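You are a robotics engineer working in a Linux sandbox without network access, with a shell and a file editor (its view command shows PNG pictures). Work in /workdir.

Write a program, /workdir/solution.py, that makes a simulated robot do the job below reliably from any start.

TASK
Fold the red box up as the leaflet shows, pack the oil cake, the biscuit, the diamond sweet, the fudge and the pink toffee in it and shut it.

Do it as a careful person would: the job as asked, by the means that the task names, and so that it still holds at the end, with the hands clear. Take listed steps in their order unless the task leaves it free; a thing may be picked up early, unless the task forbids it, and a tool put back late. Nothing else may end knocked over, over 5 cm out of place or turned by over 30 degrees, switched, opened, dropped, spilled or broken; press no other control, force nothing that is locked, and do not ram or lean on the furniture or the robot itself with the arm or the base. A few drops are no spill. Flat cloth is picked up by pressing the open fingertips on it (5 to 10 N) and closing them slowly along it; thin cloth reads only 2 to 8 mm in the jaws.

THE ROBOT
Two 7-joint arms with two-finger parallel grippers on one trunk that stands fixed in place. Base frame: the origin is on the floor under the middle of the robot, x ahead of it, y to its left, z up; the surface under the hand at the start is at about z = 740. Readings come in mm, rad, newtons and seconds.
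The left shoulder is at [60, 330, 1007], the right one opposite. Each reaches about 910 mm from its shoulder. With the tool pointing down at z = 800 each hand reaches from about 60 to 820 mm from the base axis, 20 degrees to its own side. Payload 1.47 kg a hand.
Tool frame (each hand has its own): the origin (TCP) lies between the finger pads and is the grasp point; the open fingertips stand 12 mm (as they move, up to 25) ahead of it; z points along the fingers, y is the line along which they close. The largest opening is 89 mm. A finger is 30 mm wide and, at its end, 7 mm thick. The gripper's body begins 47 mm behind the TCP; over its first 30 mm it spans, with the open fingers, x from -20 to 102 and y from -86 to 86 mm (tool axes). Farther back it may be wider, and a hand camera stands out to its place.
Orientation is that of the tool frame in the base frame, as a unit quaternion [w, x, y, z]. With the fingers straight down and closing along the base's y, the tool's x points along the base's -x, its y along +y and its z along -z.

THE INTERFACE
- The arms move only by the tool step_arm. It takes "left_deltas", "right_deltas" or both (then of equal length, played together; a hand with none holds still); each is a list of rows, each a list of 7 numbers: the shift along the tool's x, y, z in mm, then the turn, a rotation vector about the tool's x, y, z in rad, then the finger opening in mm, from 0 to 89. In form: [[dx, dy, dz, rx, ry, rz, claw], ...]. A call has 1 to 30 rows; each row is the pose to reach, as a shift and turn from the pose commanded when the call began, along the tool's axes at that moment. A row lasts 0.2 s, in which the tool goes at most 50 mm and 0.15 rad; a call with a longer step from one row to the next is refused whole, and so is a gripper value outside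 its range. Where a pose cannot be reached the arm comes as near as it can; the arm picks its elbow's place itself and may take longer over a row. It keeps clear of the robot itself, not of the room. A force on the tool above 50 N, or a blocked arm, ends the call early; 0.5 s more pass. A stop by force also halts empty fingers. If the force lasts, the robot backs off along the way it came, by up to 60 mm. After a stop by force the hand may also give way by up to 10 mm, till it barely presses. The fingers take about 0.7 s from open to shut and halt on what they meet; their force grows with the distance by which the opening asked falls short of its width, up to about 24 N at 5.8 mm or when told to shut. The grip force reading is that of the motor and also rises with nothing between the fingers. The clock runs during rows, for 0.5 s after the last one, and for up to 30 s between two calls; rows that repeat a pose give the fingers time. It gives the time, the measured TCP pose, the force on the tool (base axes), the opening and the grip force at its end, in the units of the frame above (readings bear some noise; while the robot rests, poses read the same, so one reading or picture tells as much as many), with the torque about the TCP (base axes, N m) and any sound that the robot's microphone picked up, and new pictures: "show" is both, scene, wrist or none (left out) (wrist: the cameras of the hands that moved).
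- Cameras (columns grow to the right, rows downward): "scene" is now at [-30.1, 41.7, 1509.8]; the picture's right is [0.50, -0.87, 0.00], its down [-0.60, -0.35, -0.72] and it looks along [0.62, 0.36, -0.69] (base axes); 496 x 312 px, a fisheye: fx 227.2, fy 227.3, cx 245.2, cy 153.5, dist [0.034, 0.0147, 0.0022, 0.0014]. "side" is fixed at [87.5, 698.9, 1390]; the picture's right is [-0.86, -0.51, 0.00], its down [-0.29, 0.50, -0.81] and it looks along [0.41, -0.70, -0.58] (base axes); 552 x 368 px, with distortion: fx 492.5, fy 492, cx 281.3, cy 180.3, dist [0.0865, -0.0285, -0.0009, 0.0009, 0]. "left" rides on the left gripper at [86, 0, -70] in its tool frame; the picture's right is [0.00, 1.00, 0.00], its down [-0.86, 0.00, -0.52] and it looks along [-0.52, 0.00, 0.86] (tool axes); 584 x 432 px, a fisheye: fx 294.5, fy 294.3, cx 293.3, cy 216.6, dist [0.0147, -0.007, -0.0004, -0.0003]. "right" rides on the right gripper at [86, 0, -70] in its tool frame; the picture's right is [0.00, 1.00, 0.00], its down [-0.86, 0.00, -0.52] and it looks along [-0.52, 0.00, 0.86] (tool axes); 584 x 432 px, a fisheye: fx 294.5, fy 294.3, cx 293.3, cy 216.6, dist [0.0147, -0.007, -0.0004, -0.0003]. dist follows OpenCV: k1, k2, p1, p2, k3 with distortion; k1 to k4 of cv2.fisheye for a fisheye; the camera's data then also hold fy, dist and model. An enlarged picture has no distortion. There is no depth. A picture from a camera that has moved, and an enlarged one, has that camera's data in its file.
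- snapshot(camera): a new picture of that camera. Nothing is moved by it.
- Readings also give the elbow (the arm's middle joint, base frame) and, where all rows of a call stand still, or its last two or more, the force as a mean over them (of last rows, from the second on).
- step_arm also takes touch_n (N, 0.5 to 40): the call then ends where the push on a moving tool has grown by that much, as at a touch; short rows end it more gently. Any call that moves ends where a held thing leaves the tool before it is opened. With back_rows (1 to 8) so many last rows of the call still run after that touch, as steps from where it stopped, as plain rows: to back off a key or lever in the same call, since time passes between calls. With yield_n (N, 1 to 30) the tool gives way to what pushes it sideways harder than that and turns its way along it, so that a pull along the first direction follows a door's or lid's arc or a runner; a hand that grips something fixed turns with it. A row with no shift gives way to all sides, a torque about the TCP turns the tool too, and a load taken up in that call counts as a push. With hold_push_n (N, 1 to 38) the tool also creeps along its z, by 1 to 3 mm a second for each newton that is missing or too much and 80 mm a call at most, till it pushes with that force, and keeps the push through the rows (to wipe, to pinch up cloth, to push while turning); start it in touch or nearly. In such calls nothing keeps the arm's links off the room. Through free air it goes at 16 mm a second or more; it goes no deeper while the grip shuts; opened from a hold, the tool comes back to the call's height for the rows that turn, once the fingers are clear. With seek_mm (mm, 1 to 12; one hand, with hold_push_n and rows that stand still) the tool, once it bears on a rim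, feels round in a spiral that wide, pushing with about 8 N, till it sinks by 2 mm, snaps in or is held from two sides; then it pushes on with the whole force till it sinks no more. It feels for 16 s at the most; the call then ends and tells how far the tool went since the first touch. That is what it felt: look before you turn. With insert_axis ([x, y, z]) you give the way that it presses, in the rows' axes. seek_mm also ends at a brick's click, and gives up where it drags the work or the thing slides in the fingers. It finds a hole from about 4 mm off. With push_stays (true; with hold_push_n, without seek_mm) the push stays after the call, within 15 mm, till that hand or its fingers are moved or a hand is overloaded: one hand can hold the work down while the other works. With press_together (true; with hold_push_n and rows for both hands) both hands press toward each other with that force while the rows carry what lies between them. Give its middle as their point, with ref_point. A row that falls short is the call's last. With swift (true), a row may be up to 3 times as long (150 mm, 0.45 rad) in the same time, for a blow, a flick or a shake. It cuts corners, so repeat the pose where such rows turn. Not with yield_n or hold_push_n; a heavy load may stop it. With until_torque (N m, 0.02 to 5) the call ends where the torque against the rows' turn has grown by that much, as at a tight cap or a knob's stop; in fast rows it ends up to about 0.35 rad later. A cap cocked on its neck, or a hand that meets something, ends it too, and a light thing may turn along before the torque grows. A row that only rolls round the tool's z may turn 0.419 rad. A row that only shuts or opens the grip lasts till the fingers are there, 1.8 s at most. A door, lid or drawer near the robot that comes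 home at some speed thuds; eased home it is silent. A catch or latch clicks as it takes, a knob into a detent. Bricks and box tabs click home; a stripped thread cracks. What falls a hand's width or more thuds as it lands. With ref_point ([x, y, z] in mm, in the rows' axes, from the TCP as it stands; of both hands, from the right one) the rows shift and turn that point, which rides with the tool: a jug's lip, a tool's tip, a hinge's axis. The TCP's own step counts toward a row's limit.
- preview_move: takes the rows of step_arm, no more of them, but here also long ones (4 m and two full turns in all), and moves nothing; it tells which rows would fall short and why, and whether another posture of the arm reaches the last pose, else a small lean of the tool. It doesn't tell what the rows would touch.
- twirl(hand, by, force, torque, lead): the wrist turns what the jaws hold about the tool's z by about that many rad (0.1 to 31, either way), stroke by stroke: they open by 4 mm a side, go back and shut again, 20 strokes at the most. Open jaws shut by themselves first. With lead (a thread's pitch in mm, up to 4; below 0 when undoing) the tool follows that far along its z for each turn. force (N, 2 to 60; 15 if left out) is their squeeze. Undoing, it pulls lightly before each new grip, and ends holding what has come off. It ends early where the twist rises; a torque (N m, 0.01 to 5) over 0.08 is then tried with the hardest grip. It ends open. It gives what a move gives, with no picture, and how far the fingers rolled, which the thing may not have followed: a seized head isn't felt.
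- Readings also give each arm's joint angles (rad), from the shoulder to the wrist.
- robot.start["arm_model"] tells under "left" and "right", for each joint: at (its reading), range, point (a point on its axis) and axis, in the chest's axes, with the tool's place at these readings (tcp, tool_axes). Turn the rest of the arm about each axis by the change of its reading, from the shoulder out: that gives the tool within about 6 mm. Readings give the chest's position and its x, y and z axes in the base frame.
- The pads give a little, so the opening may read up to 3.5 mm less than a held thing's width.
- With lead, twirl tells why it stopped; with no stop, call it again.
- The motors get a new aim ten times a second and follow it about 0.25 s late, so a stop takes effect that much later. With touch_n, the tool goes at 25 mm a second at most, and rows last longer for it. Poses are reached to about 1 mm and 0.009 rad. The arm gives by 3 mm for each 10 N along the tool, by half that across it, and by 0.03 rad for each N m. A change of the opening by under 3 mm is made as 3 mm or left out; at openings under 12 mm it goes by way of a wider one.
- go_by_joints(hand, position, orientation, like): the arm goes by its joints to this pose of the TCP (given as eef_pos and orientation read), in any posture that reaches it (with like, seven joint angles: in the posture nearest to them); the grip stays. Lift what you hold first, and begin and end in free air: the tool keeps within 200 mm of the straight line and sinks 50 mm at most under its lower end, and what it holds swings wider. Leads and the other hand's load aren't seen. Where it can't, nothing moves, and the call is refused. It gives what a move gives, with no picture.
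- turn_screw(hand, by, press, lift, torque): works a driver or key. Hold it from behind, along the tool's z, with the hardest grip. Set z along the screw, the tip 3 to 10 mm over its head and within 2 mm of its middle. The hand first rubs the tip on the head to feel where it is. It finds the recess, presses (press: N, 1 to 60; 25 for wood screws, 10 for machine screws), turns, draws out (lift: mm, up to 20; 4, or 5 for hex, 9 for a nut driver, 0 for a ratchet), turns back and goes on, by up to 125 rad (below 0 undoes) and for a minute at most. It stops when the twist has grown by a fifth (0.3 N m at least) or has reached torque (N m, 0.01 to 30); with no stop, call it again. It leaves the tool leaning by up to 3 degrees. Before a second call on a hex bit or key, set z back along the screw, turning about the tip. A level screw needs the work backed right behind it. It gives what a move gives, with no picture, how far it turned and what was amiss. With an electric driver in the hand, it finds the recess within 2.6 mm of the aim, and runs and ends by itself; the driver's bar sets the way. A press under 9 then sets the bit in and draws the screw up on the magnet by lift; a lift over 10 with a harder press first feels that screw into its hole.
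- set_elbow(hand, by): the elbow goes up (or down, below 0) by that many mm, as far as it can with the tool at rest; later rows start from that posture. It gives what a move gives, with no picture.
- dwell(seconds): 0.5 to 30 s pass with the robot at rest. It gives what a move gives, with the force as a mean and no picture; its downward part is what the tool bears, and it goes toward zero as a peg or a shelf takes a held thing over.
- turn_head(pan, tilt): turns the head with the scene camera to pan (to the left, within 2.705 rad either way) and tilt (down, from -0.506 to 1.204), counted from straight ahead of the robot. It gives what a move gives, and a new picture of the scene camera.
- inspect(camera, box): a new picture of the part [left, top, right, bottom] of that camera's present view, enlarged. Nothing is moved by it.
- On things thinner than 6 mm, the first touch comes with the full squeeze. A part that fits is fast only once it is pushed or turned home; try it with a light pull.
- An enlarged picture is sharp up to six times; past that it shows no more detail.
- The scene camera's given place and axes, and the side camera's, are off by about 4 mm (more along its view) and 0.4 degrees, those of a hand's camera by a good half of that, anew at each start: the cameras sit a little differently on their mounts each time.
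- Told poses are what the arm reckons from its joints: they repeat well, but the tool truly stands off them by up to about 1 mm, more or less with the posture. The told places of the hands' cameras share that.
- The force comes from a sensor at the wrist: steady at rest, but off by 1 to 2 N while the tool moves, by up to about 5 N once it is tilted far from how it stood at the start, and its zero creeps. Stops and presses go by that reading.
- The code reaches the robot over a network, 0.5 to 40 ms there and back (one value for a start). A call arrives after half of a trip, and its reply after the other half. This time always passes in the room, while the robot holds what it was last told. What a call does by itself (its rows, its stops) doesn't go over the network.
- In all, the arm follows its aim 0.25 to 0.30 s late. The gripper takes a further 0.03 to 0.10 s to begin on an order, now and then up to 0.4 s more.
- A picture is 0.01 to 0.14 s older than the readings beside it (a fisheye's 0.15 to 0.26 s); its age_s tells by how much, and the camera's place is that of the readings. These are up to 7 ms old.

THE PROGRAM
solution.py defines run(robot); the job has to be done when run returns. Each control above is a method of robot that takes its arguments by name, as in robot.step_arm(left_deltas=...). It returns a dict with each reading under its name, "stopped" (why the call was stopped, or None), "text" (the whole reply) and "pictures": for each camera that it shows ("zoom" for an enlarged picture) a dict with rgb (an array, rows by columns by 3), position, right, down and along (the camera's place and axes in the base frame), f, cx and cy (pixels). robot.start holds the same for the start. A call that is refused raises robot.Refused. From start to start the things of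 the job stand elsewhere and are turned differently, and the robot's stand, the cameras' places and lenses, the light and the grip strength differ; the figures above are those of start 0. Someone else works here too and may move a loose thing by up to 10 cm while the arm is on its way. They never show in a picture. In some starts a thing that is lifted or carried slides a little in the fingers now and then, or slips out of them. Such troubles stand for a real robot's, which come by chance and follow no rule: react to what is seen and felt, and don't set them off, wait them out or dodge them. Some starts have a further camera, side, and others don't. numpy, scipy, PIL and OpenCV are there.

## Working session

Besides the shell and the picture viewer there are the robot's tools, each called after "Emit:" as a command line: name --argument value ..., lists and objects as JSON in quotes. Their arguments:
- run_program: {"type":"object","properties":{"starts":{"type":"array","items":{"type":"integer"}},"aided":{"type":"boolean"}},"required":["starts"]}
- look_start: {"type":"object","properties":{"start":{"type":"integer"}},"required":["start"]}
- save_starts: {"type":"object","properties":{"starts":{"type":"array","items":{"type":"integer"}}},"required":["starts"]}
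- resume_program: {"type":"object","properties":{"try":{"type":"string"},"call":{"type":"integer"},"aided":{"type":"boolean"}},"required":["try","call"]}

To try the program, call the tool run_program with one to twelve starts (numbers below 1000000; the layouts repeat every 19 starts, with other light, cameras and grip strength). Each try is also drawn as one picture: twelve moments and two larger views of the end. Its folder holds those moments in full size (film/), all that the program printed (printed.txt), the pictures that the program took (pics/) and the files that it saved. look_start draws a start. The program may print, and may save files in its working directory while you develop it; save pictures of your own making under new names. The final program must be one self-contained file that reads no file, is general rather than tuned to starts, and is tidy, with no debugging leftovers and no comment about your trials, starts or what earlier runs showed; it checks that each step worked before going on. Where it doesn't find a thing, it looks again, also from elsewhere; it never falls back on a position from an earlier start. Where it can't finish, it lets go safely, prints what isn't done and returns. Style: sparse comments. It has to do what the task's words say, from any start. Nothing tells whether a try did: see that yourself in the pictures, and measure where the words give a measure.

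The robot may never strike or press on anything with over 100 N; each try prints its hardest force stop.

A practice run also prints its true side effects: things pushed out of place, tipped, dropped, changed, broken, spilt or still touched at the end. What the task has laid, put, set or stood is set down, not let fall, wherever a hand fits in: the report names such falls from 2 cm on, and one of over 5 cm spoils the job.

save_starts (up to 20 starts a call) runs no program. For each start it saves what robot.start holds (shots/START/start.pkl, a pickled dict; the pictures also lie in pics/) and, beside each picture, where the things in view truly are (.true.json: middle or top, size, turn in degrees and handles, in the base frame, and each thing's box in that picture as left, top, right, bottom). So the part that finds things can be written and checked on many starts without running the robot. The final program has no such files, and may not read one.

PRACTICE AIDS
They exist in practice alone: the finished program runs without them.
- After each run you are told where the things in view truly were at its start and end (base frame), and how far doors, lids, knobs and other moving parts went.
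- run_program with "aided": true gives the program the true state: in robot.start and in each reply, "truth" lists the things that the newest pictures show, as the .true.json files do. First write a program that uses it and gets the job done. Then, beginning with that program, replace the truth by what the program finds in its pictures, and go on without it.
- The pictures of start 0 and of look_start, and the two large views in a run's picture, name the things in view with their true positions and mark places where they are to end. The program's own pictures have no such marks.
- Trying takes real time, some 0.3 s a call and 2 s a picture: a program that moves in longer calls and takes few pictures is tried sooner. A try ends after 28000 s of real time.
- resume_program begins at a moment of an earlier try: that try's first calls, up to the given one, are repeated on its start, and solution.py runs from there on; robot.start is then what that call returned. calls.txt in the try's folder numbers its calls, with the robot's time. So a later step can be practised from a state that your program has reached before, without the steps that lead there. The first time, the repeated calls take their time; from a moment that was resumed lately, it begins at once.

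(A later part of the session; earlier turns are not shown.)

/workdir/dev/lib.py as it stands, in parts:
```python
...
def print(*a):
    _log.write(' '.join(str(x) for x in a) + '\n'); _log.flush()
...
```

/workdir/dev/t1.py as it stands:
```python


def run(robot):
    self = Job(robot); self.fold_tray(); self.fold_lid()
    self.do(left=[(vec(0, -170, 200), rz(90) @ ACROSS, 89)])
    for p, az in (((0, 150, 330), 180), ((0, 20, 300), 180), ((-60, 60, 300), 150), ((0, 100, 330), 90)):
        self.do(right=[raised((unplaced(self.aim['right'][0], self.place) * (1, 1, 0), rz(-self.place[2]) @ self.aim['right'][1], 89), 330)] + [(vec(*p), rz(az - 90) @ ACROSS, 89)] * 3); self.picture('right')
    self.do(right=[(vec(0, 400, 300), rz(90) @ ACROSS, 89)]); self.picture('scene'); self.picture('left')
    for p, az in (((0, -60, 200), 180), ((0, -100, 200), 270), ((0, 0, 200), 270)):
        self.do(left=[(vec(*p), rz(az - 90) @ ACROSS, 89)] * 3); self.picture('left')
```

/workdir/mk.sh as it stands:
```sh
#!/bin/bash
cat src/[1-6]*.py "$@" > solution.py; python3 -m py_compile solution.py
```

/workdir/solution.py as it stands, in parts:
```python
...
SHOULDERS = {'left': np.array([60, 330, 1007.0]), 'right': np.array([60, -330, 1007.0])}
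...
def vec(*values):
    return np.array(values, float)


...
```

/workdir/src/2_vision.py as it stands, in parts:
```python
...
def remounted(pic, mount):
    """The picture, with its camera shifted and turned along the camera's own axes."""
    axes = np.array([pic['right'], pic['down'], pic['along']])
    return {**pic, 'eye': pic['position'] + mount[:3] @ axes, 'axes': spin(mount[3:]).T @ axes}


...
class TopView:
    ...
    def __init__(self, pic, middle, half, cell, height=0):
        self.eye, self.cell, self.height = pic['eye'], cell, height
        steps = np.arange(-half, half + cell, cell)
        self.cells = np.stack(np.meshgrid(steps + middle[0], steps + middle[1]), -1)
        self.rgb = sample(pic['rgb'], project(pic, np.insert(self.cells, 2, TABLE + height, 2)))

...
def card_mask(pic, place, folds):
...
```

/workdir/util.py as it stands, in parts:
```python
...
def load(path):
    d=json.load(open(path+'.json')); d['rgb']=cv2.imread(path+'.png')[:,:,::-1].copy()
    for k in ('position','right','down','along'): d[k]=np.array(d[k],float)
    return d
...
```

```bash
cd /workdir; sed -i 's/steps = np.arange(-half, half + cell, cell)/steps = np.arange(-half, half + cell, cell, float)/' src/2_vision.py; cat > dev/mock.py <<'E'
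"""Smoke test: runs solution.py against a kinematic stand-in that shows what the program expects."""
import sys, os, pickle, json
os.chdir('/tmp'); S = {}; exec(compile(open('/workdir/solution.py').read(), 'solution.py', 'exec'), S); globals().update({k: v for k, v in S.items() if not k.startswith('__')})
class Mock:
    class Refused(Exception): pass
    def __init__(s, n):
        s.start = pickle.load(open(f'/workdir/shots/{n}/start.pkl', 'rb')); s.r = dict(s.start); s.t = 0
        s.things = {t['name']: t for t in json.load(open(f'/workdir/shots/{n}/pics/000_scene.true.json'))['things']}
        s.P = {}; s.mount = {}; s.far = {}
        for h in ('left', 'right'):
            w, x, y, z = s.r[h + '_orientation']; s.P[h] = p, R = np.array(s.r[h + '_eef_pos']), Rotation.from_quat([x, y, z, w]).as_matrix(); c = s.start['pictures'][h]
            s.mount[h] = {k: R.T @ (c[k] - p * (k == 'position')) for k in ('position', 'right', 'down', 'along')}
    def who(s):
        f = sys._getframe(1); names = []
        while f:
            names.append(f.f_code.co_name)
            if isinstance(f.f_locals.get('self'), S['Job']): s.job = f.f_locals['self']
            f = f.f_back
        return names
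    def out(s, stop=None):
        for h, (p, R) in s.P.items():
            x, y, z, w = Rotation.from_matrix(R).as_quat(); s.r[h + '_eef_pos'] = list(p); s.r[h + '_orientation'] = [w, x, y, z]
        return dict(s.r, stopped=stop, text='', time=round(s.t, 1))
    def step_arm(s, **k):
        who = s.who(); stop = None; name = next(n for n in who if hasattr(S['Job'], n) and n not in ('play', 'do', 'feel', 'touch', '__init__'))
        for h in ('left', 'right'):
            rows = np.array(k.get(h + '_deltas', []))
            if not len(rows): continue
            assert len(rows) <= 30 and rows[:, 6].min() >= 0 and rows[:, 6].max() <= 89
            last = np.zeros(7); p, R = s.P[h]
            for row in rows:
                assert np.linalg.norm(row[:3] - last[:3]) <= 50 and (Rotation.from_rotvec(row[3:6]) * Rotation.from_rotvec(last[3:6]).inv()).magnitude() <= .15, who; last = row
                d = np.linalg.norm(p + R @ row[:3] - 247 * (R @ Rotation.from_rotvec(row[3:6]).as_matrix())[:, 2] - SHOULDERS[h])
                if not 230 < d < 700: s.far[name, h] = max(s.far.get((name, h), 465), round(d), key=lambda v: abs(v - 465))
            short = {'holding': 8, 'bite': 7.5, 'lock_tabs': 9, 'put': 5, 'set_ramp': 8, 'is_shut': 8}.get(name) if 'touch_n' in k else None
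            row = rows[-1].copy()
            if short: row[:3] *= 1 - short / np.linalg.norm(row[:3]); stop = f'stopped in row {len(rows)} as much as was asked'
            s.P[h] = p + R @ row[:3], R @ Rotation.from_rotvec(row[3:6]).as_matrix()
            if name == 'lock_tabs' and s.P[h][0][2] < 816.7: s.P[h][0][2] = 816.7; s.job.sync = s.job.sync
            least = {'roll_front': 9, 'grip_wall': 9, 'take_flap': 3, 'fold_wing': 3, 'fold_tuck': 3}.get(name, 0)
            s.r[h + '_gripper_width'] = max(row[6], least); s.r[h + '_grasp_force'] = 4.
            s.r[h + '_force'] = s.P[h][1][:, 1] * (12 * (1 if h == 'left' and abs(s.P[h][1][0, 1]) > .7 else -1)) if name == 'bite' else np.zeros(3)
        s.t += .5 + .2 * max(len(k.get(h + '_deltas', [])) for h in ('left', 'right'))
        r = s.out(stop)
        if name == 'lock_tabs': s.P['left'] = p + R @ row[:3], s.P['left'][1]
        return r
    def go_by_joints(s, hand, position, orientation, like):
        w, x, y, z = orientation; s.P[hand] = np.array(position), Rotation.from_quat([x, y, z, w]).as_matrix(); return s.out()
    def turn_head(s, **k): return s.out()
    def dwell(s, **k): return s.out()
    def snapshot(s, camera):
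        s.who(); c = dict(s.start['pictures'][camera])
        if camera != 'scene':
            p, R = s.P[camera]; c.update({k: R @ v + p * (k == 'position') for k, v in s.mount[camera].items()}); v = remounted(c, np.zeros(6))
            m = card_mask(v, s.job.place, s.job.folds)[..., None]
            c['rgb'] = np.uint8(cv2.GaussianBlur(m * vec(150, 40, 35) + (1 - m) * vec(170, 155, 130), (0, 0), 1))
        return dict(pictures={camera: c}, text='')
for n in map(int, sys.argv[1:]):
    m = Mock(n); S['run'](m); print(n, round(m.t), m.far)
if os.path.exists('log.txt'): os.system("grep -v '^\\[' log.txt | grep -v -e '-> True' -e '== look' -e '== bite' | tail -20 | cut -c1-200")
E
./mk.sh dev/t1.py dev/spy.py; time python3 dev/mock.py 0 7
```

```text
    try: _run(Spy(robot))
         ~~~~^^^^^^^^^^^^
  File "solution.py", line 955, in run
    self.do(left=[(vec(0, -170, 200), rz(90) @ ACROSS, 89)])
    ~~~~~~~^^^^^^^^^^^^^^^^^^^^^^^^^^^^^^^^^^^^^^^^^^^^^^^^^
  File "solution.py", line 620, in do
    self.play({hand: [self.world(pose) for pose in path] for hand, path in paths.items()})
    ~~~~~~~~~^^^^^^^^^^^^^^^^^^^^^^^^^^^^^^^^^^^^^^^^^^^^^^^^^^^^^^^^^^^^^^^^^^^^^^^^^^^^^
  File "solution.py", line 571, in play
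    self.reply = self.robot.step_arm(**deltas, **options)
                 ~~~~~~~~~~~~~~~~~~~^^^^^^^^^^^^^^^^^^^^^
  File "solution.py", line 982, in call
    try: r = getattr(s.robot, name)(**k)
             ~~~~~~~~~~~~~~~~~~~~~~^^^^^
  File "/workdir/dev/mock.py", line 25, in step_arm
    who = s.who(); stop = None; name = next(n for n in who if hasattr(S['Job'], n) and n not in ('play', 'do', 'feel', 'touch', '__init__'))
                                       ~~~~^^^^^^^^^^^^^^^^^^^^^^^^^^^^^^^^^^^^^^^^^^^^^^^^^^^^^^^^^^^^^^^^^^^^^^^^^^^^^^^^^^^^^^^^^^^^^^^^^
StopIteration

real 2
0 349 {('fold_ear', 'right'): 225}
7 349 {}
real	0m5.572s
user	0m5.453s
sys	0m0.253s
```

```bash
cd /workdir && cat mk.sh && wc -l src/*.py dev/t1.py dev/spy.py dev/mock.py && cat src/1_model.py src/2_vision.py
```

```text
#!/bin/bash
cat src/[1-6]*.py "$@" > solution.py; python3 -m py_compile solution.py
  137 src/1_model.py
  158 src/2_vision.py
   92 src/3_plan.py
  132 src/4_poses.py
   89 src/5_arms.py
  342 src/6_job.py
   10 dev/t1.py
   69 dev/spy.py
   60 dev/mock.py
 1089 total
"""Folds the red mailer box, packs the five sweets in it and shuts it.

Box frame: origin on the table under the middle of the box's floor, +y toward the lid, z up.
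A place is (x, y, yaw) on the table, a pose is (position, rotation, finger opening).
Lengths are in mm, angles in degrees.
"""
import re
from contextlib import contextmanager

import cv2
import numpy as np
from scipy.ndimage import distance_transform_edt, map_coordinates
from scipy.optimize import least_squares
from scipy.spatial.transform import Rotation

TABLE = 740.0
DOWN = np.diag([-1.0, 1.0, -1.0])
ACROSS = np.array([[0, 1, 0], [1, 0, 0], [0, 0, -1.0]])
SHOULDERS = {'left': np.array([60, 330, 1007.0]), 'right': np.array([60, -330, 1007.0])}
WRIST = 247


class Unfinished(Exception):
    pass


def vec(*values):
    return np.array(values, float)


def spin(rotvec):
    return Rotation.from_rotvec(np.radians(rotvec)).as_matrix()


def rx(a):
    return spin([a, 0, 0])


def ry(a):
    return spin([0, a, 0])


def rz(a):
    return spin([0, 0, a])


def cos_sin(a):
    return np.cos(np.radians(a)), np.sin(np.radians(a))


def bearing(v):
    return np.degrees(np.arctan2(v[1], v[0]))


def wrap(a, middle=0.0, period=360):
    return (a - middle + period / 2) % period - period / 2 + middle


def placed(points, place):
    return points @ rz(place[2]).T + vec(place[0], place[1], TABLE)


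def unplaced(points, place):
    return (points - vec(place[0], place[1], TABLE)) @ rz(place[2])


# ---------------------------------------------------------------- the card

def mirrored(half):
    return half + [(-x, y) for x, y in half[::-1]]


def card_panels():
    """Per panel: its parent, a point on its crease, the axis of its fold, its outline in the flat blank."""
    panels = {
        'floor': (None, (0, -83), (1, 0), mirrored([(81.5, -81.5), (81.5, 81.5)])),
        'back': ('floor', (0, 81.5), (1, 0), mirrored([(81.5, 81.5), (81.5, 131.5)])),
        'lid': ('back', (0, 131.5), (1, 0), mirrored([(77, 131.5), (77, 285)])),
        'tuck': ('lid', (0, 285), (1, 0), mirrored([(71.5, 285), (60.5, 326.5)])),
        'front': ('floor', (0, -81.5), (-1, 0), mirrored([(81.5, -131.2), (81.5, -81.5)])),
        'top': ('front', (0, -131.2), (-1, 0), mirrored([(78, -138), (78, -131.2)])),
        'inner': ('top', (0, -138), (-1, 0),
                  mirrored([(29, -185), (31, -187.5), (59, -187.5), (61, -185), (75, -185), (78, -138)])),
    }
    side = [(81.5, -78.5), (131, -78.5), (131, 78.5), (81.5, 78.5)]
    wing = [(77, 137.5), (93, 145.5), (106.5, 161.5), (118.5, 184), (118.5, 262), (77, 278)]
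    ear = [(85.5, 78), (129.2, 78), (129.2, 115), (120, 136.4), (85.5, 136.4)]
    for s in (1, -1):
        panels['side', s] = ('floor', (81.5 * s, 0), (0, -s), [(s * x, y) for x, y in side][::s])
        panels['wing', s] = ('lid', (77 * s, 0), (0, -s), [(s * x, y) for x, y in wing][::s])
        for e in (1, -1):
            panels['ear', s, e] = (('side', s), (0, 78 * e), (e, 0), [(s * x, e * y) for x, y in ear][::s * e])
    return panels


PANELS = card_panels()


def frame(name, folds):
    """Rotation and shift that take a panel from the flat blank to where the folds put it."""
    if name is None:
        return np.eye(3), np.zeros(3)
    parent, point, axis, _ = PANELS[name]
    rot, shift = frame(parent, folds)
    if not folds.get(name):
        return rot, shift
    point, turn = vec(*point, 1.5), spin(vec(*axis, 0) * folds[name])
    return rot @ turn, rot @ (point - turn @ point) + shift


def folded(name, points, folds):
    rot, shift = frame(name, folds)
    return points @ rot.T + shift


def lifted(outline, height):
    return np.insert(np.array(outline, float), 2, height, 1)


def card_shapes(folds):
    return [folded(name, lifted(panel[3], 3), folds) for name, panel in PANELS.items()]


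def rim(outline, gap):
    """Points along an anticlockwise outline, with their outward normals."""
    points, normals = [], []
    for a, b in zip(np.array(outline, float), np.roll(outline, -1, 0)):
        length = np.linalg.norm(b - a)
        n = max(1, round(length / gap))
        points += [a + (b - a) * (i + 0.5) / n for i in range(n)]
        normals += [vec(b[1] - a[1], a[0] - b[0]) / length] * n
    return np.array(points), np.array(normals)


RIMS = {name: rim(panel[3], 7) for name, panel in PANELS.items()}


# ---------------------------------------------------------------- pictures

def remounted(pic, mount):
    """The picture, with its camera shifted and turned along the camera's own axes."""
    axes = np.array([pic['right'], pic['down'], pic['along']])
    return {**pic, 'eye': pic['position'] + mount[:3] @ axes, 'axes': spin(mount[3:]).T @ axes}


def project(pic, points):
    q = (points - pic['eye']) @ pic['axes'].T
    r = np.hypot(q[..., 0], q[..., 1]) + 1e-9
    t = np.minimum(np.arctan2(r, q[..., 2]), 1.6)
    t = t * (1 + sum(k * t ** (2 * i + 2) for i, k in enumerate(pic['dist'])))
    return q[..., :2] * (t / r)[..., None] * vec(pic['f'], pic['fy']) + vec(pic['cx'], pic['cy'])


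def sample(image, pixels, outside=0):
    pixels = np.float32(pixels)
    return cv2.remap(np.float32(image), pixels[..., 0], pixels[..., 1], cv2.INTER_LINEAR, borderValue=outside)


class TopView:
    """A picture as it falls on a level plane; rows run along y, columns along x."""

    def __init__(self, pic, middle, half, cell, height=0):
        self.eye, self.cell, self.height = pic['eye'], cell, height
        steps = np.arange(-half, half + cell, cell, float)
        self.cells = np.stack(np.meshgrid(steps + middle[0], steps + middle[1]), -1)
        self.rgb = sample(pic['rgb'], project(pic, np.insert(self.cells, 2, TABLE + height, 2)))

    def cover(self, shapes, place, corner=None, size=None):
        """Mask of the cells that convex shapes at this place hide."""
        mask = np.zeros(size or self.cells.shape[:2], np.float32)
        corner = self.cells[0, 0] if corner is None else corner
        for shape in shapes:
            rays = placed(shape, place) - self.eye
            flat = self.eye[:2] + rays[:, :2] * (TABLE + self.height - self.eye[2]) / rays[:, 2:]
            cv2.fillConvexPoly(mask, cv2.convexHull(np.int32((flat - corner) / self.cell * 8)), 1, shift=3)
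        return mask

    def match(self, votes, shapes, near, radius, yaws):
        """The place at which the shapes cover the best votes, and their mean vote there."""
        half = round(radius / self.cell)
        votes = np.pad(np.float32(votes), half)
        best = (None, -np.inf)
        for yaw in yaws:
            mask = self.cover(shapes, (*near[:2], yaw), near[:2] - half * self.cell, (2 * half + 1,) * 2)
            _, score, _, (u, v) = cv2.minMaxLoc(cv2.matchTemplate(votes, mask / mask.sum(), cv2.TM_CCORR))
            if score > best[1]:
                best = (vec(*self.cells[v, u], yaw), score)
        return best


def is_red(rgb):
    r, g, b = np.moveaxis(np.float32(rgb), -1, 0)
    return (r > 1.9 * g + 4) & (r > 1.9 * b) & (g < 1.4 * b + 8) & (r > 25)


def card_votes(rgb):
    return np.where(is_red(rgb), 1.0, -1.0 * (rgb[..., 1] > 60))


def match_card(pic, folds, near):
    view = TopView(pic, near, 600, 5)
    place, score = view.match(card_votes(view.rgb), card_shapes(folds), near, 350, range(20, 380, 3))
    return place if score > 0.3 else None


def card_mask(pic, place, folds):
    mask = np.zeros(pic['rgb'].shape[:2], np.float32)
    for name, (points, _) in RIMS.items():
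        for face in (0, 3):
            pixels = project(pic, placed(folded(name, lifted(points, face), folds), place))
            cv2.fillPoly(mask, [np.int32(pixels * 8)], 1, shift=3)
    return mask


def guess_folds(pics, place, folds, options):
    """Of the angles that each fold may have, the one that explains the red best; the expected one in doubt."""
    votes, folds = [card_votes(pic['rgb']) for pic in pics], dict(folds)

    def agreement(trial):
        return sum((card_mask(pic, place, trial) * vote).sum() for pic, vote in zip(pics, votes))

    for name, angles in options.items():
        scores = [agreement({**folds, name: a}) for a in angles]
        if max(scores) > agreement(folds) + 80 * len(pics):
            folds[name] = angles[np.argmax(scores)]
    return folds


def silhouette(pic, place, folds):
    """Per panel, the points of its outline that stand out against the background, their pixels and normals."""
    mask, found = card_mask(pic, place, folds), {}
    for name, (points, normals) in RIMS.items():
        def pixels(flat, face):
            return project(pic, placed(folded(name, lifted(flat, face), folds), place))
        at = pixels(points, 3)
        out = (pixels(points + normals[:, ::-1] * vec(-1, 1), 3) - at)[:, ::-1] * vec(-1, 1)
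        out *= np.sign((out * (pixels(points + normals, 3) - at)).sum(1, keepdims=True) + 1e-9)
        out /= np.linalg.norm(out, axis=1, keepdims=True)
        rot, shift = frame(name, folds)
        face = 3.0 * ((unplaced(pic['eye'], place) - shift) @ rot[:, 2] > 1.5)
        at = pixels(points, face)
        clear = sample(mask, at[:, None] + out[:, None] * vec(4, 7, 10)[:, None], 1).max(1) < 0.5
        if clear.any():
            found[name] = lifted(points, face)[clear], at[clear], out[clear]
    return found


def find_edges(pic, at, out, span):
    """How far along each normal the red card gives way to something lighter; nan where it doesn't."""
    steps = np.arange(-span - 3, span + 3.1, 0.5)
    rgb = sample(pic['rgb'], at[:, None] + out[:, None] * steps[:, None])
    tint = rgb[..., 0] - rgb[..., 1]
    inner, outer = rgb[:, :-12], rgb[:, 12:]
    valid = is_red(inner) & ~is_red(outer) & (outer[..., 1] > 1.4 * inner[..., 1])
    drop = (tint[:, 4:-8] - tint[:, 8:-4]) * valid
    rows, best = np.arange(len(at))[:, None], drop.argmax(1)
    near = best[:, None] + np.arange(12)
    slope = np.maximum(tint[rows, near] - tint[rows, near + 1], 0) ** 2 + 1e-6
    return np.where(drop.max(1) > 8, (slope * (steps[near] + 0.25)).sum(1) / slope.sum(1), np.nan)


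def fit_card(pics, place, folds, loose=(), calibrate=False):
    """Fits the card's place, the loose folds and, if asked, the camera's mount to the card's edges.

    Also gives the share of the expected silhouette that was found where it belongs.
    """
    def unpack(x):
        views = [remounted(pic, x[-6:]) for pic in pics] if calibrate else pics
        return views, x[:3], {**folds, **dict(zip(loose, x[3:]))}

    def misses(x):
        views, where, angles = unpack(x)
        errors = []
        for i, parts, target, out in seen:
            points = np.vstack([folded(name, part[0], angles) for name, part in parts.items()])
            errors.append(((project(views[i], placed(points, where)) - target) * out).sum(1))
        return np.concatenate(errors)

    first = x = np.r_[place, [folds.get(name, 0) for name in loose], np.zeros(6 * calibrate)]
    doubt = np.r_[30, 30, 10, [15] * len(loose), [2, 2, 3, 0.3, 0.3, 0.3] * calibrate]
    for span in (20, 10, 4, 3):
        views, where, angles = unpack(x)
        seen = []
        for i, pic in enumerate(views):
            parts = silhouette(pic, where, angles)
            if parts:
                at, out = (np.vstack([part[k] for part in parts.values()]) for k in (1, 2))
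                seen.append((i, parts, at + out * find_edges(pic, at, out, span)[:, None], out))
        if not seen:
            return place, folds, np.zeros(6), 0
        x = least_squares(lambda v: np.r_[np.nan_to_num(misses(v)), (v - first) / doubt], x,
                          loss='cauchy', f_scale=span / 4, x_scale=doubt, max_nfev=12).x
    return *unpack(x)[1:], x[-6:] if calibrate else np.zeros(6), np.mean(np.abs(misses(x)) < 2)
```

```bash
cd /workdir && cat src/3_plan.py src/4_poses.py src/5_arms.py
```

```text
# ---------------------------------------------------------------- where to work

BLANK = np.vstack([rim(panel[3], 25)[0] for panel in PANELS.values()])
TRAY = rim(PANELS['floor'][3], 25)[0]

# Ground that the card covers, ground that the hands sweep, and where the wrists have to go.
FOLDING = (BLANK, [(-30, -218), (0, -218), (30, -218), (-200, -70), (-200, 0), (-200, 70), (-165, 160), (-165, -160)],
           {'left': [(150, 0, 270), (207, -15, 240), (0, -55, 275), (-20, -85, 245), (0, -78, 320)],
            'right': [(-225, 0, 260), (100, 225, 275), (-100, 225, 275), (-20, 115, 245)]})
PACKING = (np.vstack([TRAY, TRAY + (0, 200)]), [(-70, -125), (0, -125), (70, -125), (-140, -80), (-140, 80), (-150, 250)],
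           {'left': [(-25, 38, 300), (-49, -26, 300), (34, 36, 300)],
            'right': [(150, 81, 430), (150, 430, 297), (-150, 430, 297), (0, 20, 320)]})


class Ground:
    """What stands around the flat blank, as the scene camera sees it."""

    def __init__(self, pic, place):
        self.view = view = TopView(pic, (600, -200), 600, 5)
        self.corner = view.cells[0, 0].copy()
        x, y = np.moveaxis(view.cells, -1, 0)
        card = (cv2.dilate(view.cover(card_shapes({}), place), np.ones((7, 7))) > 0) & (view.rgb.argmax(2) == 0)
        high, low = view.rgb.max(2), view.rgb.min(2)
        coloured = (high - low > 0.45 * high + 5) & ~card
        things = cv2.dilate(cv2.erode(np.uint8(coloured), np.ones((3, 3))), np.ones((5, 5)))
        drawings = self.drawings(is_red(view.rgb) & ~card, (high > 80) & ~coloured)
        self.edge = self.near_edge(view.rgb[..., 1], ~card & (np.abs(y + 150) < 300))
        things[x < np.polyval(self.edge, y) + 15] = 0
        blocked = (things > 0) | (distance_transform_edt(drawings == 0) * view.cell < 55) & drawings.any()
        self.room = (distance_transform_edt(~blocked) - distance_transform_edt(blocked)) * view.cell

    @staticmethod
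    def drawings(red, paper):
        """The hull of the leaflet's red drawings."""
        count, labels = cv2.connectedComponents(cv2.morphologyEx(np.uint8(red), cv2.MORPH_OPEN, np.ones((3, 3))))
        hull = np.zeros(red.shape, np.uint8)
        for label in range(1, count):
            blob = np.uint8(labels == label)
            ring = cv2.dilate(blob, np.ones((9, 9))) > cv2.dilate(blob, np.ones((5, 5)))
            if blob.sum() > 20 and paper[ring].mean() > 0.35:
                hull |= blob
        if hull.any():
            cv2.fillConvexPoly(hull, cv2.convexHull(cv2.findNonZero(hull)), 1)
        return hull

    def near_edge(self, light, usable):
        """Slope and offset of the line x(y) at which the dark floor ends."""
        x, y = np.moveaxis(self.view.cells[:, 2:-2], -1, 0)
        rise = np.clip(light[:, 4:] - light[:, :-4], 0, 90) * (usable[:, 4:] & usable[:, :-4])
        lines = []
        for slope in np.linspace(-0.15, 0.15, 13):
            support, offsets = np.histogram(x - slope * y, np.arange(152.5, 400, 5), weights=rise)
            lines.append((support.max(), slope, offsets[support.argmax()] + 2.5))
        return max(lines)[1:]

    def overlap(self, points, places, margin):
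        """How far the points come within the margin of something, at each of the places."""
        c, s = (v[:, None] for v in cos_sin(places[:, 2]))
        (x, y), shifts = np.transpose(points), places[:, :2] - self.corner
        at = np.array([shifts[:, 1:] + s * x + c * y, shifts[:, :1] + c * x - s * y]) / self.view.cell
        return np.maximum(margin - map_coordinates(self.room, at, order=1, mode='nearest'), 0)

    def cost(self, work, places):
        card, hands, wrists = work
        total = (((places - (450, -130, 180)) / (15, 25, 2)) ** 2).sum(1)
        for points, margin, weight in ((card, 0, 0.3), (card, 20, 0.02), (hands, 0, 2), (hands, 25, 0.05)):
            total += weight * self.overlap(points, places, margin).max(1) ** 2
        total += np.maximum(np.polyval(self.edge, places[:, 1]) + 150 - places[:, 0], 0) ** 2 / 4
        c, s = cos_sin(places[:, 2])
        for hand, points in wrists.items():
            for x, y, z in points:
                wrist = np.c_[places[:, 0] + c * x - s * y, places[:, 1] + s * x + c * y, 0 * c + TABLE + z]
                span = np.linalg.norm(wrist - SHOULDERS[hand], axis=1)
                total += (np.maximum(span - 675, 0) ** 2 + np.maximum(260 - span, 0) ** 2) / 8
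        return total

    def best(self, work):
        places = np.mgrid[360:540:10, -330:-40:6, 168:204:4].reshape(3, -1).T.astype(float)
        return places[self.cost(work, places).argmin()]

    def route(self, start, goal):
        """Places along which the blank slides from start to goal, bent around what is in the way."""
        def bent(x):
            return np.vstack([start, x.reshape(-1, 3), goal])

        def strain(x):
            stretch = np.diff(bent(x), axis=0) * (1, 1, 2)
            return np.r_[stretch.ravel(), self.overlap(BLANK, bent(x)[1:-1], 35).max(1)]

        return bent(least_squares(strain, np.linspace(start, goal, 14)[1:-1].ravel(), max_nfev=60).x)


# ---------------------------------------------------------------- poses in the box frame

def reach(opening):
    """How far the fingertips stand ahead of the TCP."""
    return np.interp(opening, [0, 15, 30, 50, 70, 89], [24.7, 25.1, 25.0, 22.8, 18.8, 12.2])


def tip_at(point, rot, opening, x=0, y=0):
    """The pose that puts the point (x, y) of the fingertips' plane there."""
    return point - rot @ vec(x, y, reach(opening)), rot, opening


def raised(pose, height):
    return pose[0] + vec(0, 0, height), pose[1], pose[2]


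def withdrawn(pose, distance):
    return pose[0] - pose[1][:, 2] * distance, pose[1], pose[2]


def opened(pose, opening):
    return pose[0], pose[1], opening


def between(a, b, t):
    turn = Rotation.from_matrix(a[1].T @ b[1]).as_rotvec()
    return a[0] + (b[0] - a[0]) * t, a[1] @ Rotation.from_rotvec(turn * t).as_matrix(), b[2]


def at_wall(azimuth, poses):
    """Poses made for the wall at +x, carried over to the wall at this azimuth."""
    turn, flip = rz(azimuth), rz(180 if azimuth else 0)
    return [(turn @ position, turn @ rot @ flip, opening) for position, rot, opening in poses]


def finger(x, z, tilt, opening, pad=0, y=0, lean=0):
    """Fingers that close along x and lean toward +x; pad picks the outer (1) or the inner (-1) one."""
    return tip_at(vec(x, y, z), rx(-lean) @ ry(tilt) @ ACROSS, opening, y=pad * opening / 2)


def holder(end, x, y, opening, lean=25):
    """Fingertips' corners on the box's floor, the hand leaning toward the lid (1) or the front (-1)."""
    return tip_at(vec(x, y, 3), rz(90 - 90 * end) @ rx(-lean) @ ACROSS, opening, x=15)


def behind_wall(radius, angle, gap):
    c, s = cos_sin(angle)
    return 81.5 + radius * c + gap * s, 1.5 + radius * s - gap * c


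def crease_path():
    """Under a side that stands a little open, then over with it far past upright, for it springs back."""
    under = [(72, 24, 12), (68, 8, 15), (62, 5, 17), (55, 5, 17), (51, 6, 17), (48, 10, 17), (45, 15, 17),
             (40.5, 21, 17), (34.5, 26, 17), (27.5, 30, 18), (17.5, 33, 20)]
    path = [finger(81.5 + x, z, tilt, 0, y=-15) for x, z, tilt in under]
    for a in [*np.linspace(90, 149, 6), *[152] * 55]:
        gap = np.interp(a, (90, 105, 120, 135, 150), (4, 0, -2, -3, -4))
        path.append(finger(*behind_wall(38, a, gap), np.interp(a, (90, 140), (23, 36)), 0, y=-15))
    path += [finger(*behind_wall(40, a, 12), 30, 0, y=-15) for a in (125, 105, 85)]
    return path + [finger(115, 50, 20, 0), finger(125, 90, 10, 0)]


def ear_path(side, end):
    """One finger sweeps the ear inward, and the jaws pinch it against its side wall."""
    def at(x, y, z=19, opening=24):
        return finger(side * (81.5 + x), z, 0, opening, -side, end * (78 + y), end * 20)

    path = [at(41, 52, 91), at(41, 52, 66), at(41, 52, 40), at(41, 52), at(22, 57)]
    for a in np.arange(12.5, 126, 12.5):
        c, s = cos_sin(a)
        radius = np.interp(a, (0, 70, 100), (43, 44, 42))
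        x = np.interp(a, (0, 60, 70, 100), (13, 8.3, 8, 1)) - radius * s + 1.5 * c
        path.append(at(x, radius * c + 1.5 * s + 14, 19, max(24, np.interp(a, (75, 110), (14, 4)) - x)))
    path += [at(-29, -17, 19, 33), at(-26, -22, 19, 29)] + [at(-23, -24, 19, 26)] * 10
    return path + [at(-31, -14, 19, 36), at(-38, 2, 19, 46), at(-38, 20, 19, 56), at(-36, 32, 33, 56), at(-36, 36, 92, 56)]


def scoop_path(edge, z):
    """Drags the front flap's edge up, slips a corner of the finger under it and swings the flap up."""
    def pad(x, height, tilt, roll, yaw):
        return tip_at(vec(x, -15, height), rz(yaw) @ rx(-roll) @ ry(tilt) @ ACROSS, 40, -15, 20)

    x = edge - 3.6
    path = [pad(edge - 3.6 * t * t, z + 26 * t, 6 + 4 * t, 0, -4 * t) for t in (0.15, 0.4, 0.7, 1, 1, 1)]
    path += [pad(x, 24, 10 + 15 * t, 25 * t, -4) for t in (0.25, 0.5, 0.75, 1, 1, 1)]
    path += [pad(x + 6 * t * t, 24, 25, 25, -4 + 26 * t) for t in (0.25, 0.5, 0.75, 1, 1, 1)]
    for a in (18, 24, 29, 35, 35, 35, 40, 46, 51, 57, 62, 62, 62):
        c, s = cos_sin(a)
        path.append(pad(83.5 + 98.5 * c, 98.5 * s - 2, 25, 25, 22))
    return path, [pad(161, 90, 25, 20, 15), pad(196, 80, 25, 10, 5), pad(211, 60, 25, 0, 0)]


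def roll_path():
    """Raises the front wall, rolls its inner half over the ears and pinches it home."""
    path = [finger(205, 30, 25, 0), finger(190, 16, 25, 0), finger(178, 16, 25, 0)]
    for a, gap in ((26, 14), (38, 13), (50, 12), (64, 10), (78, 8), (90, 5), (100, 2)):
        path.append(finger(*behind_wall(88, a, gap), 25, 0))
    over = [(60, 82, 25, 25), (51, 74, 25, 50), (44, 64, 22, 62), (40, 54, 20, 58), (39, 47, 16, 50), (39, 41, 12, 47),
            (42, 33, 9, 42), (42, 33, 9, 42), (46, 26, 6, 38), (49, 15, 3, 35), (53, 7, 0, 30), (55, 5.5, 0, 28)]
    path += [finger(*waypoint, pad=-1) for waypoint in over]
    return path + [finger(73, 5.5, 0, 18)] + [finger(78, 5.5, 0, opening) for opening in (8, 0, 0)]


def wall(z, opening, tilt=0):
    """Astride the front wall, the tray tipped over its front edge by tilt."""
    position, rot, _ = at_wall(-90, [finger(78, z, 0, opening)])[0]
    return folded('floor', position, {'floor': tilt}), rx(tilt) @ rot, opening


def flap(name, angle, opening, **folds):
    """Astride a wing or the tuck flap, the hand coming from beyond the lid."""
    x, y, azimuth = 0, 303, 90
    if name != 'tuck':
        slant = np.interp(angle, (0, 30, 90), (10, 15, 45))
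        x, y, azimuth = name[1] * np.interp(slant, (10, 45), (103, 100)), 243, 90 - name[1] * slant
    rot, shift = frame(name, {**folds, name: angle})
    return tip_at(rot @ vec(x, y, 1.5) + shift, rot @ rz(azimuth - 90) @ rx(-90) @ DOWN, opening)


def pusher(gap=0, **folds):
    """Closed fingers on the outside of the lid."""
    slope = sum(folds.values())
    pitch = np.interp(slope, (38, 60, 90, 130, 180), (28, 38, 52, 70, 75))
    point = vec(0, 262, -gap - 7 * abs(cos_sin(slope - pitch)[0]))
    return tip_at(folded('lid', point, folds), rx(pitch - 90) @ DOWN, 0)


def ramp(y, z):
    """Closed fingers that slope over the front wall, to lead the tuck flap in behind it."""
    return tip_at(vec(0, y, z), rx(25) @ rz(180) @ ACROSS, 0, x=-15)


# ---------------------------------------------------------------- the robot

class Arms:
    """Plays paths of poses in the base frame, and keeps track of what each hand was last told."""

    def __init__(self, robot):
        self.robot, self.reply = robot, robot.start
        self.aim = {hand: (*self.pose(hand), 89) for hand in SHOULDERS}
        self.mounts = {camera: np.zeros(6) for camera in ('scene', 'left', 'right')}

    def pose(self, hand):
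        w, x, y, z = self.reply[hand + '_orientation']
        return vec(*self.reply[hand + '_eef_pos']), Rotation.from_quat([x, y, z, w]).as_matrix()

    def sync(self, hand):
        self.aim[hand] = (*self.pose(hand), self.aim[hand][2])

    def force(self, hand):
        return vec(*self.reply.get(hand + '_mean force', self.reply[hand + '_force']))

    def width(self, hand):
        return self.reply[hand + '_gripper_width']

    def is_twisted(self, hand):
        joints = np.degrees(self.reply[hand + '_joint angles'])
        return max(abs(joints[0]), abs(joints[2])) > 140 or abs(joints[4]) > 80

    def picture(self, camera):
        return remounted(self.robot.snapshot(camera=camera)['pictures'][camera], self.mounts[camera])

    def rows(self, paths, stride):
        rows, last = [], self.aim
        for i in range(max(map(len, paths.values()))):
            goal = {hand: path[min(i, len(path) - 1)] for hand, path in paths.items()}
            count = 1 + int(max(max(np.linalg.norm(pose[0] - last[hand][0]) / stride,
                                    Rotation.from_matrix(last[hand][1].T @ pose[1]).magnitude() / 0.14)
                                for hand, pose in goal.items()))
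            rows += [{hand: between(last[hand], goal[hand], (k + 1) / count) for hand in goal} for k in range(count)]
            last = goal
        return rows

    def delta(self, hand, pose):
        position, rot, _ = self.aim[hand]
        return np.r_[rot.T @ (pose[0] - position), Rotation.from_matrix(rot.T @ pose[1]).as_rotvec(), pose[2]].tolist()

    def play(self, paths, stride=45, **options):
        """Runs through the paths; tells whether a touch that was asked for ended them."""
        rows = self.rows(paths, stride)
        while rows:
            size = -(-len(rows) // -(-len(rows) // 30))
            deltas = {hand + '_deltas': [self.delta(hand, row[hand]) for row in rows[:size]] for hand in paths}
            self.reply = self.robot.step_arm(**deltas, **options)
            stop = self.reply['stopped']
            if not stop:
                self.aim.update(rows[size - 1])
                rows = rows[size:]
                continue
            number = re.search(r'in row (\d+)', stop)
            rows = rows[int(number.group(1)) - 1 if number else size - 1:]
            for hand in paths:
                self.aim[hand] = (*self.pose(hand), rows[0][hand][2])
            if 'as much as was asked' in stop:
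                return True
            if 'left the tool' not in stop:
                raise Unfinished(f'a move was stopped ({stop})')
            rows = self.rows({hand: [row[hand] for row in rows] for hand in paths}, stride)
        return False

    def touch(self, hand, pose, force):
        """Feels its way toward the pose; tells whether it met something."""
        start = self.aim[hand]
        if not self.play({hand: [pose]}, 3, touch_n=force):
            return False
        way = pose[0] - start[0]
        self.aim[hand] = between(start, pose, (self.pose(hand)[0] - start[0]) @ way / (way @ way))
        return True

    def swing(self, hand, pose):
        """Goes through free air by the joints, to a posture with the elbow up and the roll untangled."""
        position, rot, _ = pose
        sign = 1 if hand == 'right' else -1
        heading = bearing(position - WRIST * rot[:, 2] - SHOULDERS[hand])
        like = np.radians([sign * heading, 20, 0, 110, 0, 75, sign * wrap(heading - bearing(rot[:, 0]))])
        x, y, z, w = Rotation.from_matrix(rot).as_quat().tolist()
        self.reply = self.robot.go_by_joints(hand=hand, position=position.tolist(), orientation=[w, x, y, z], like=like.tolist())
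        self.sync(hand)
        self.play({hand: [pose] * 2})
```

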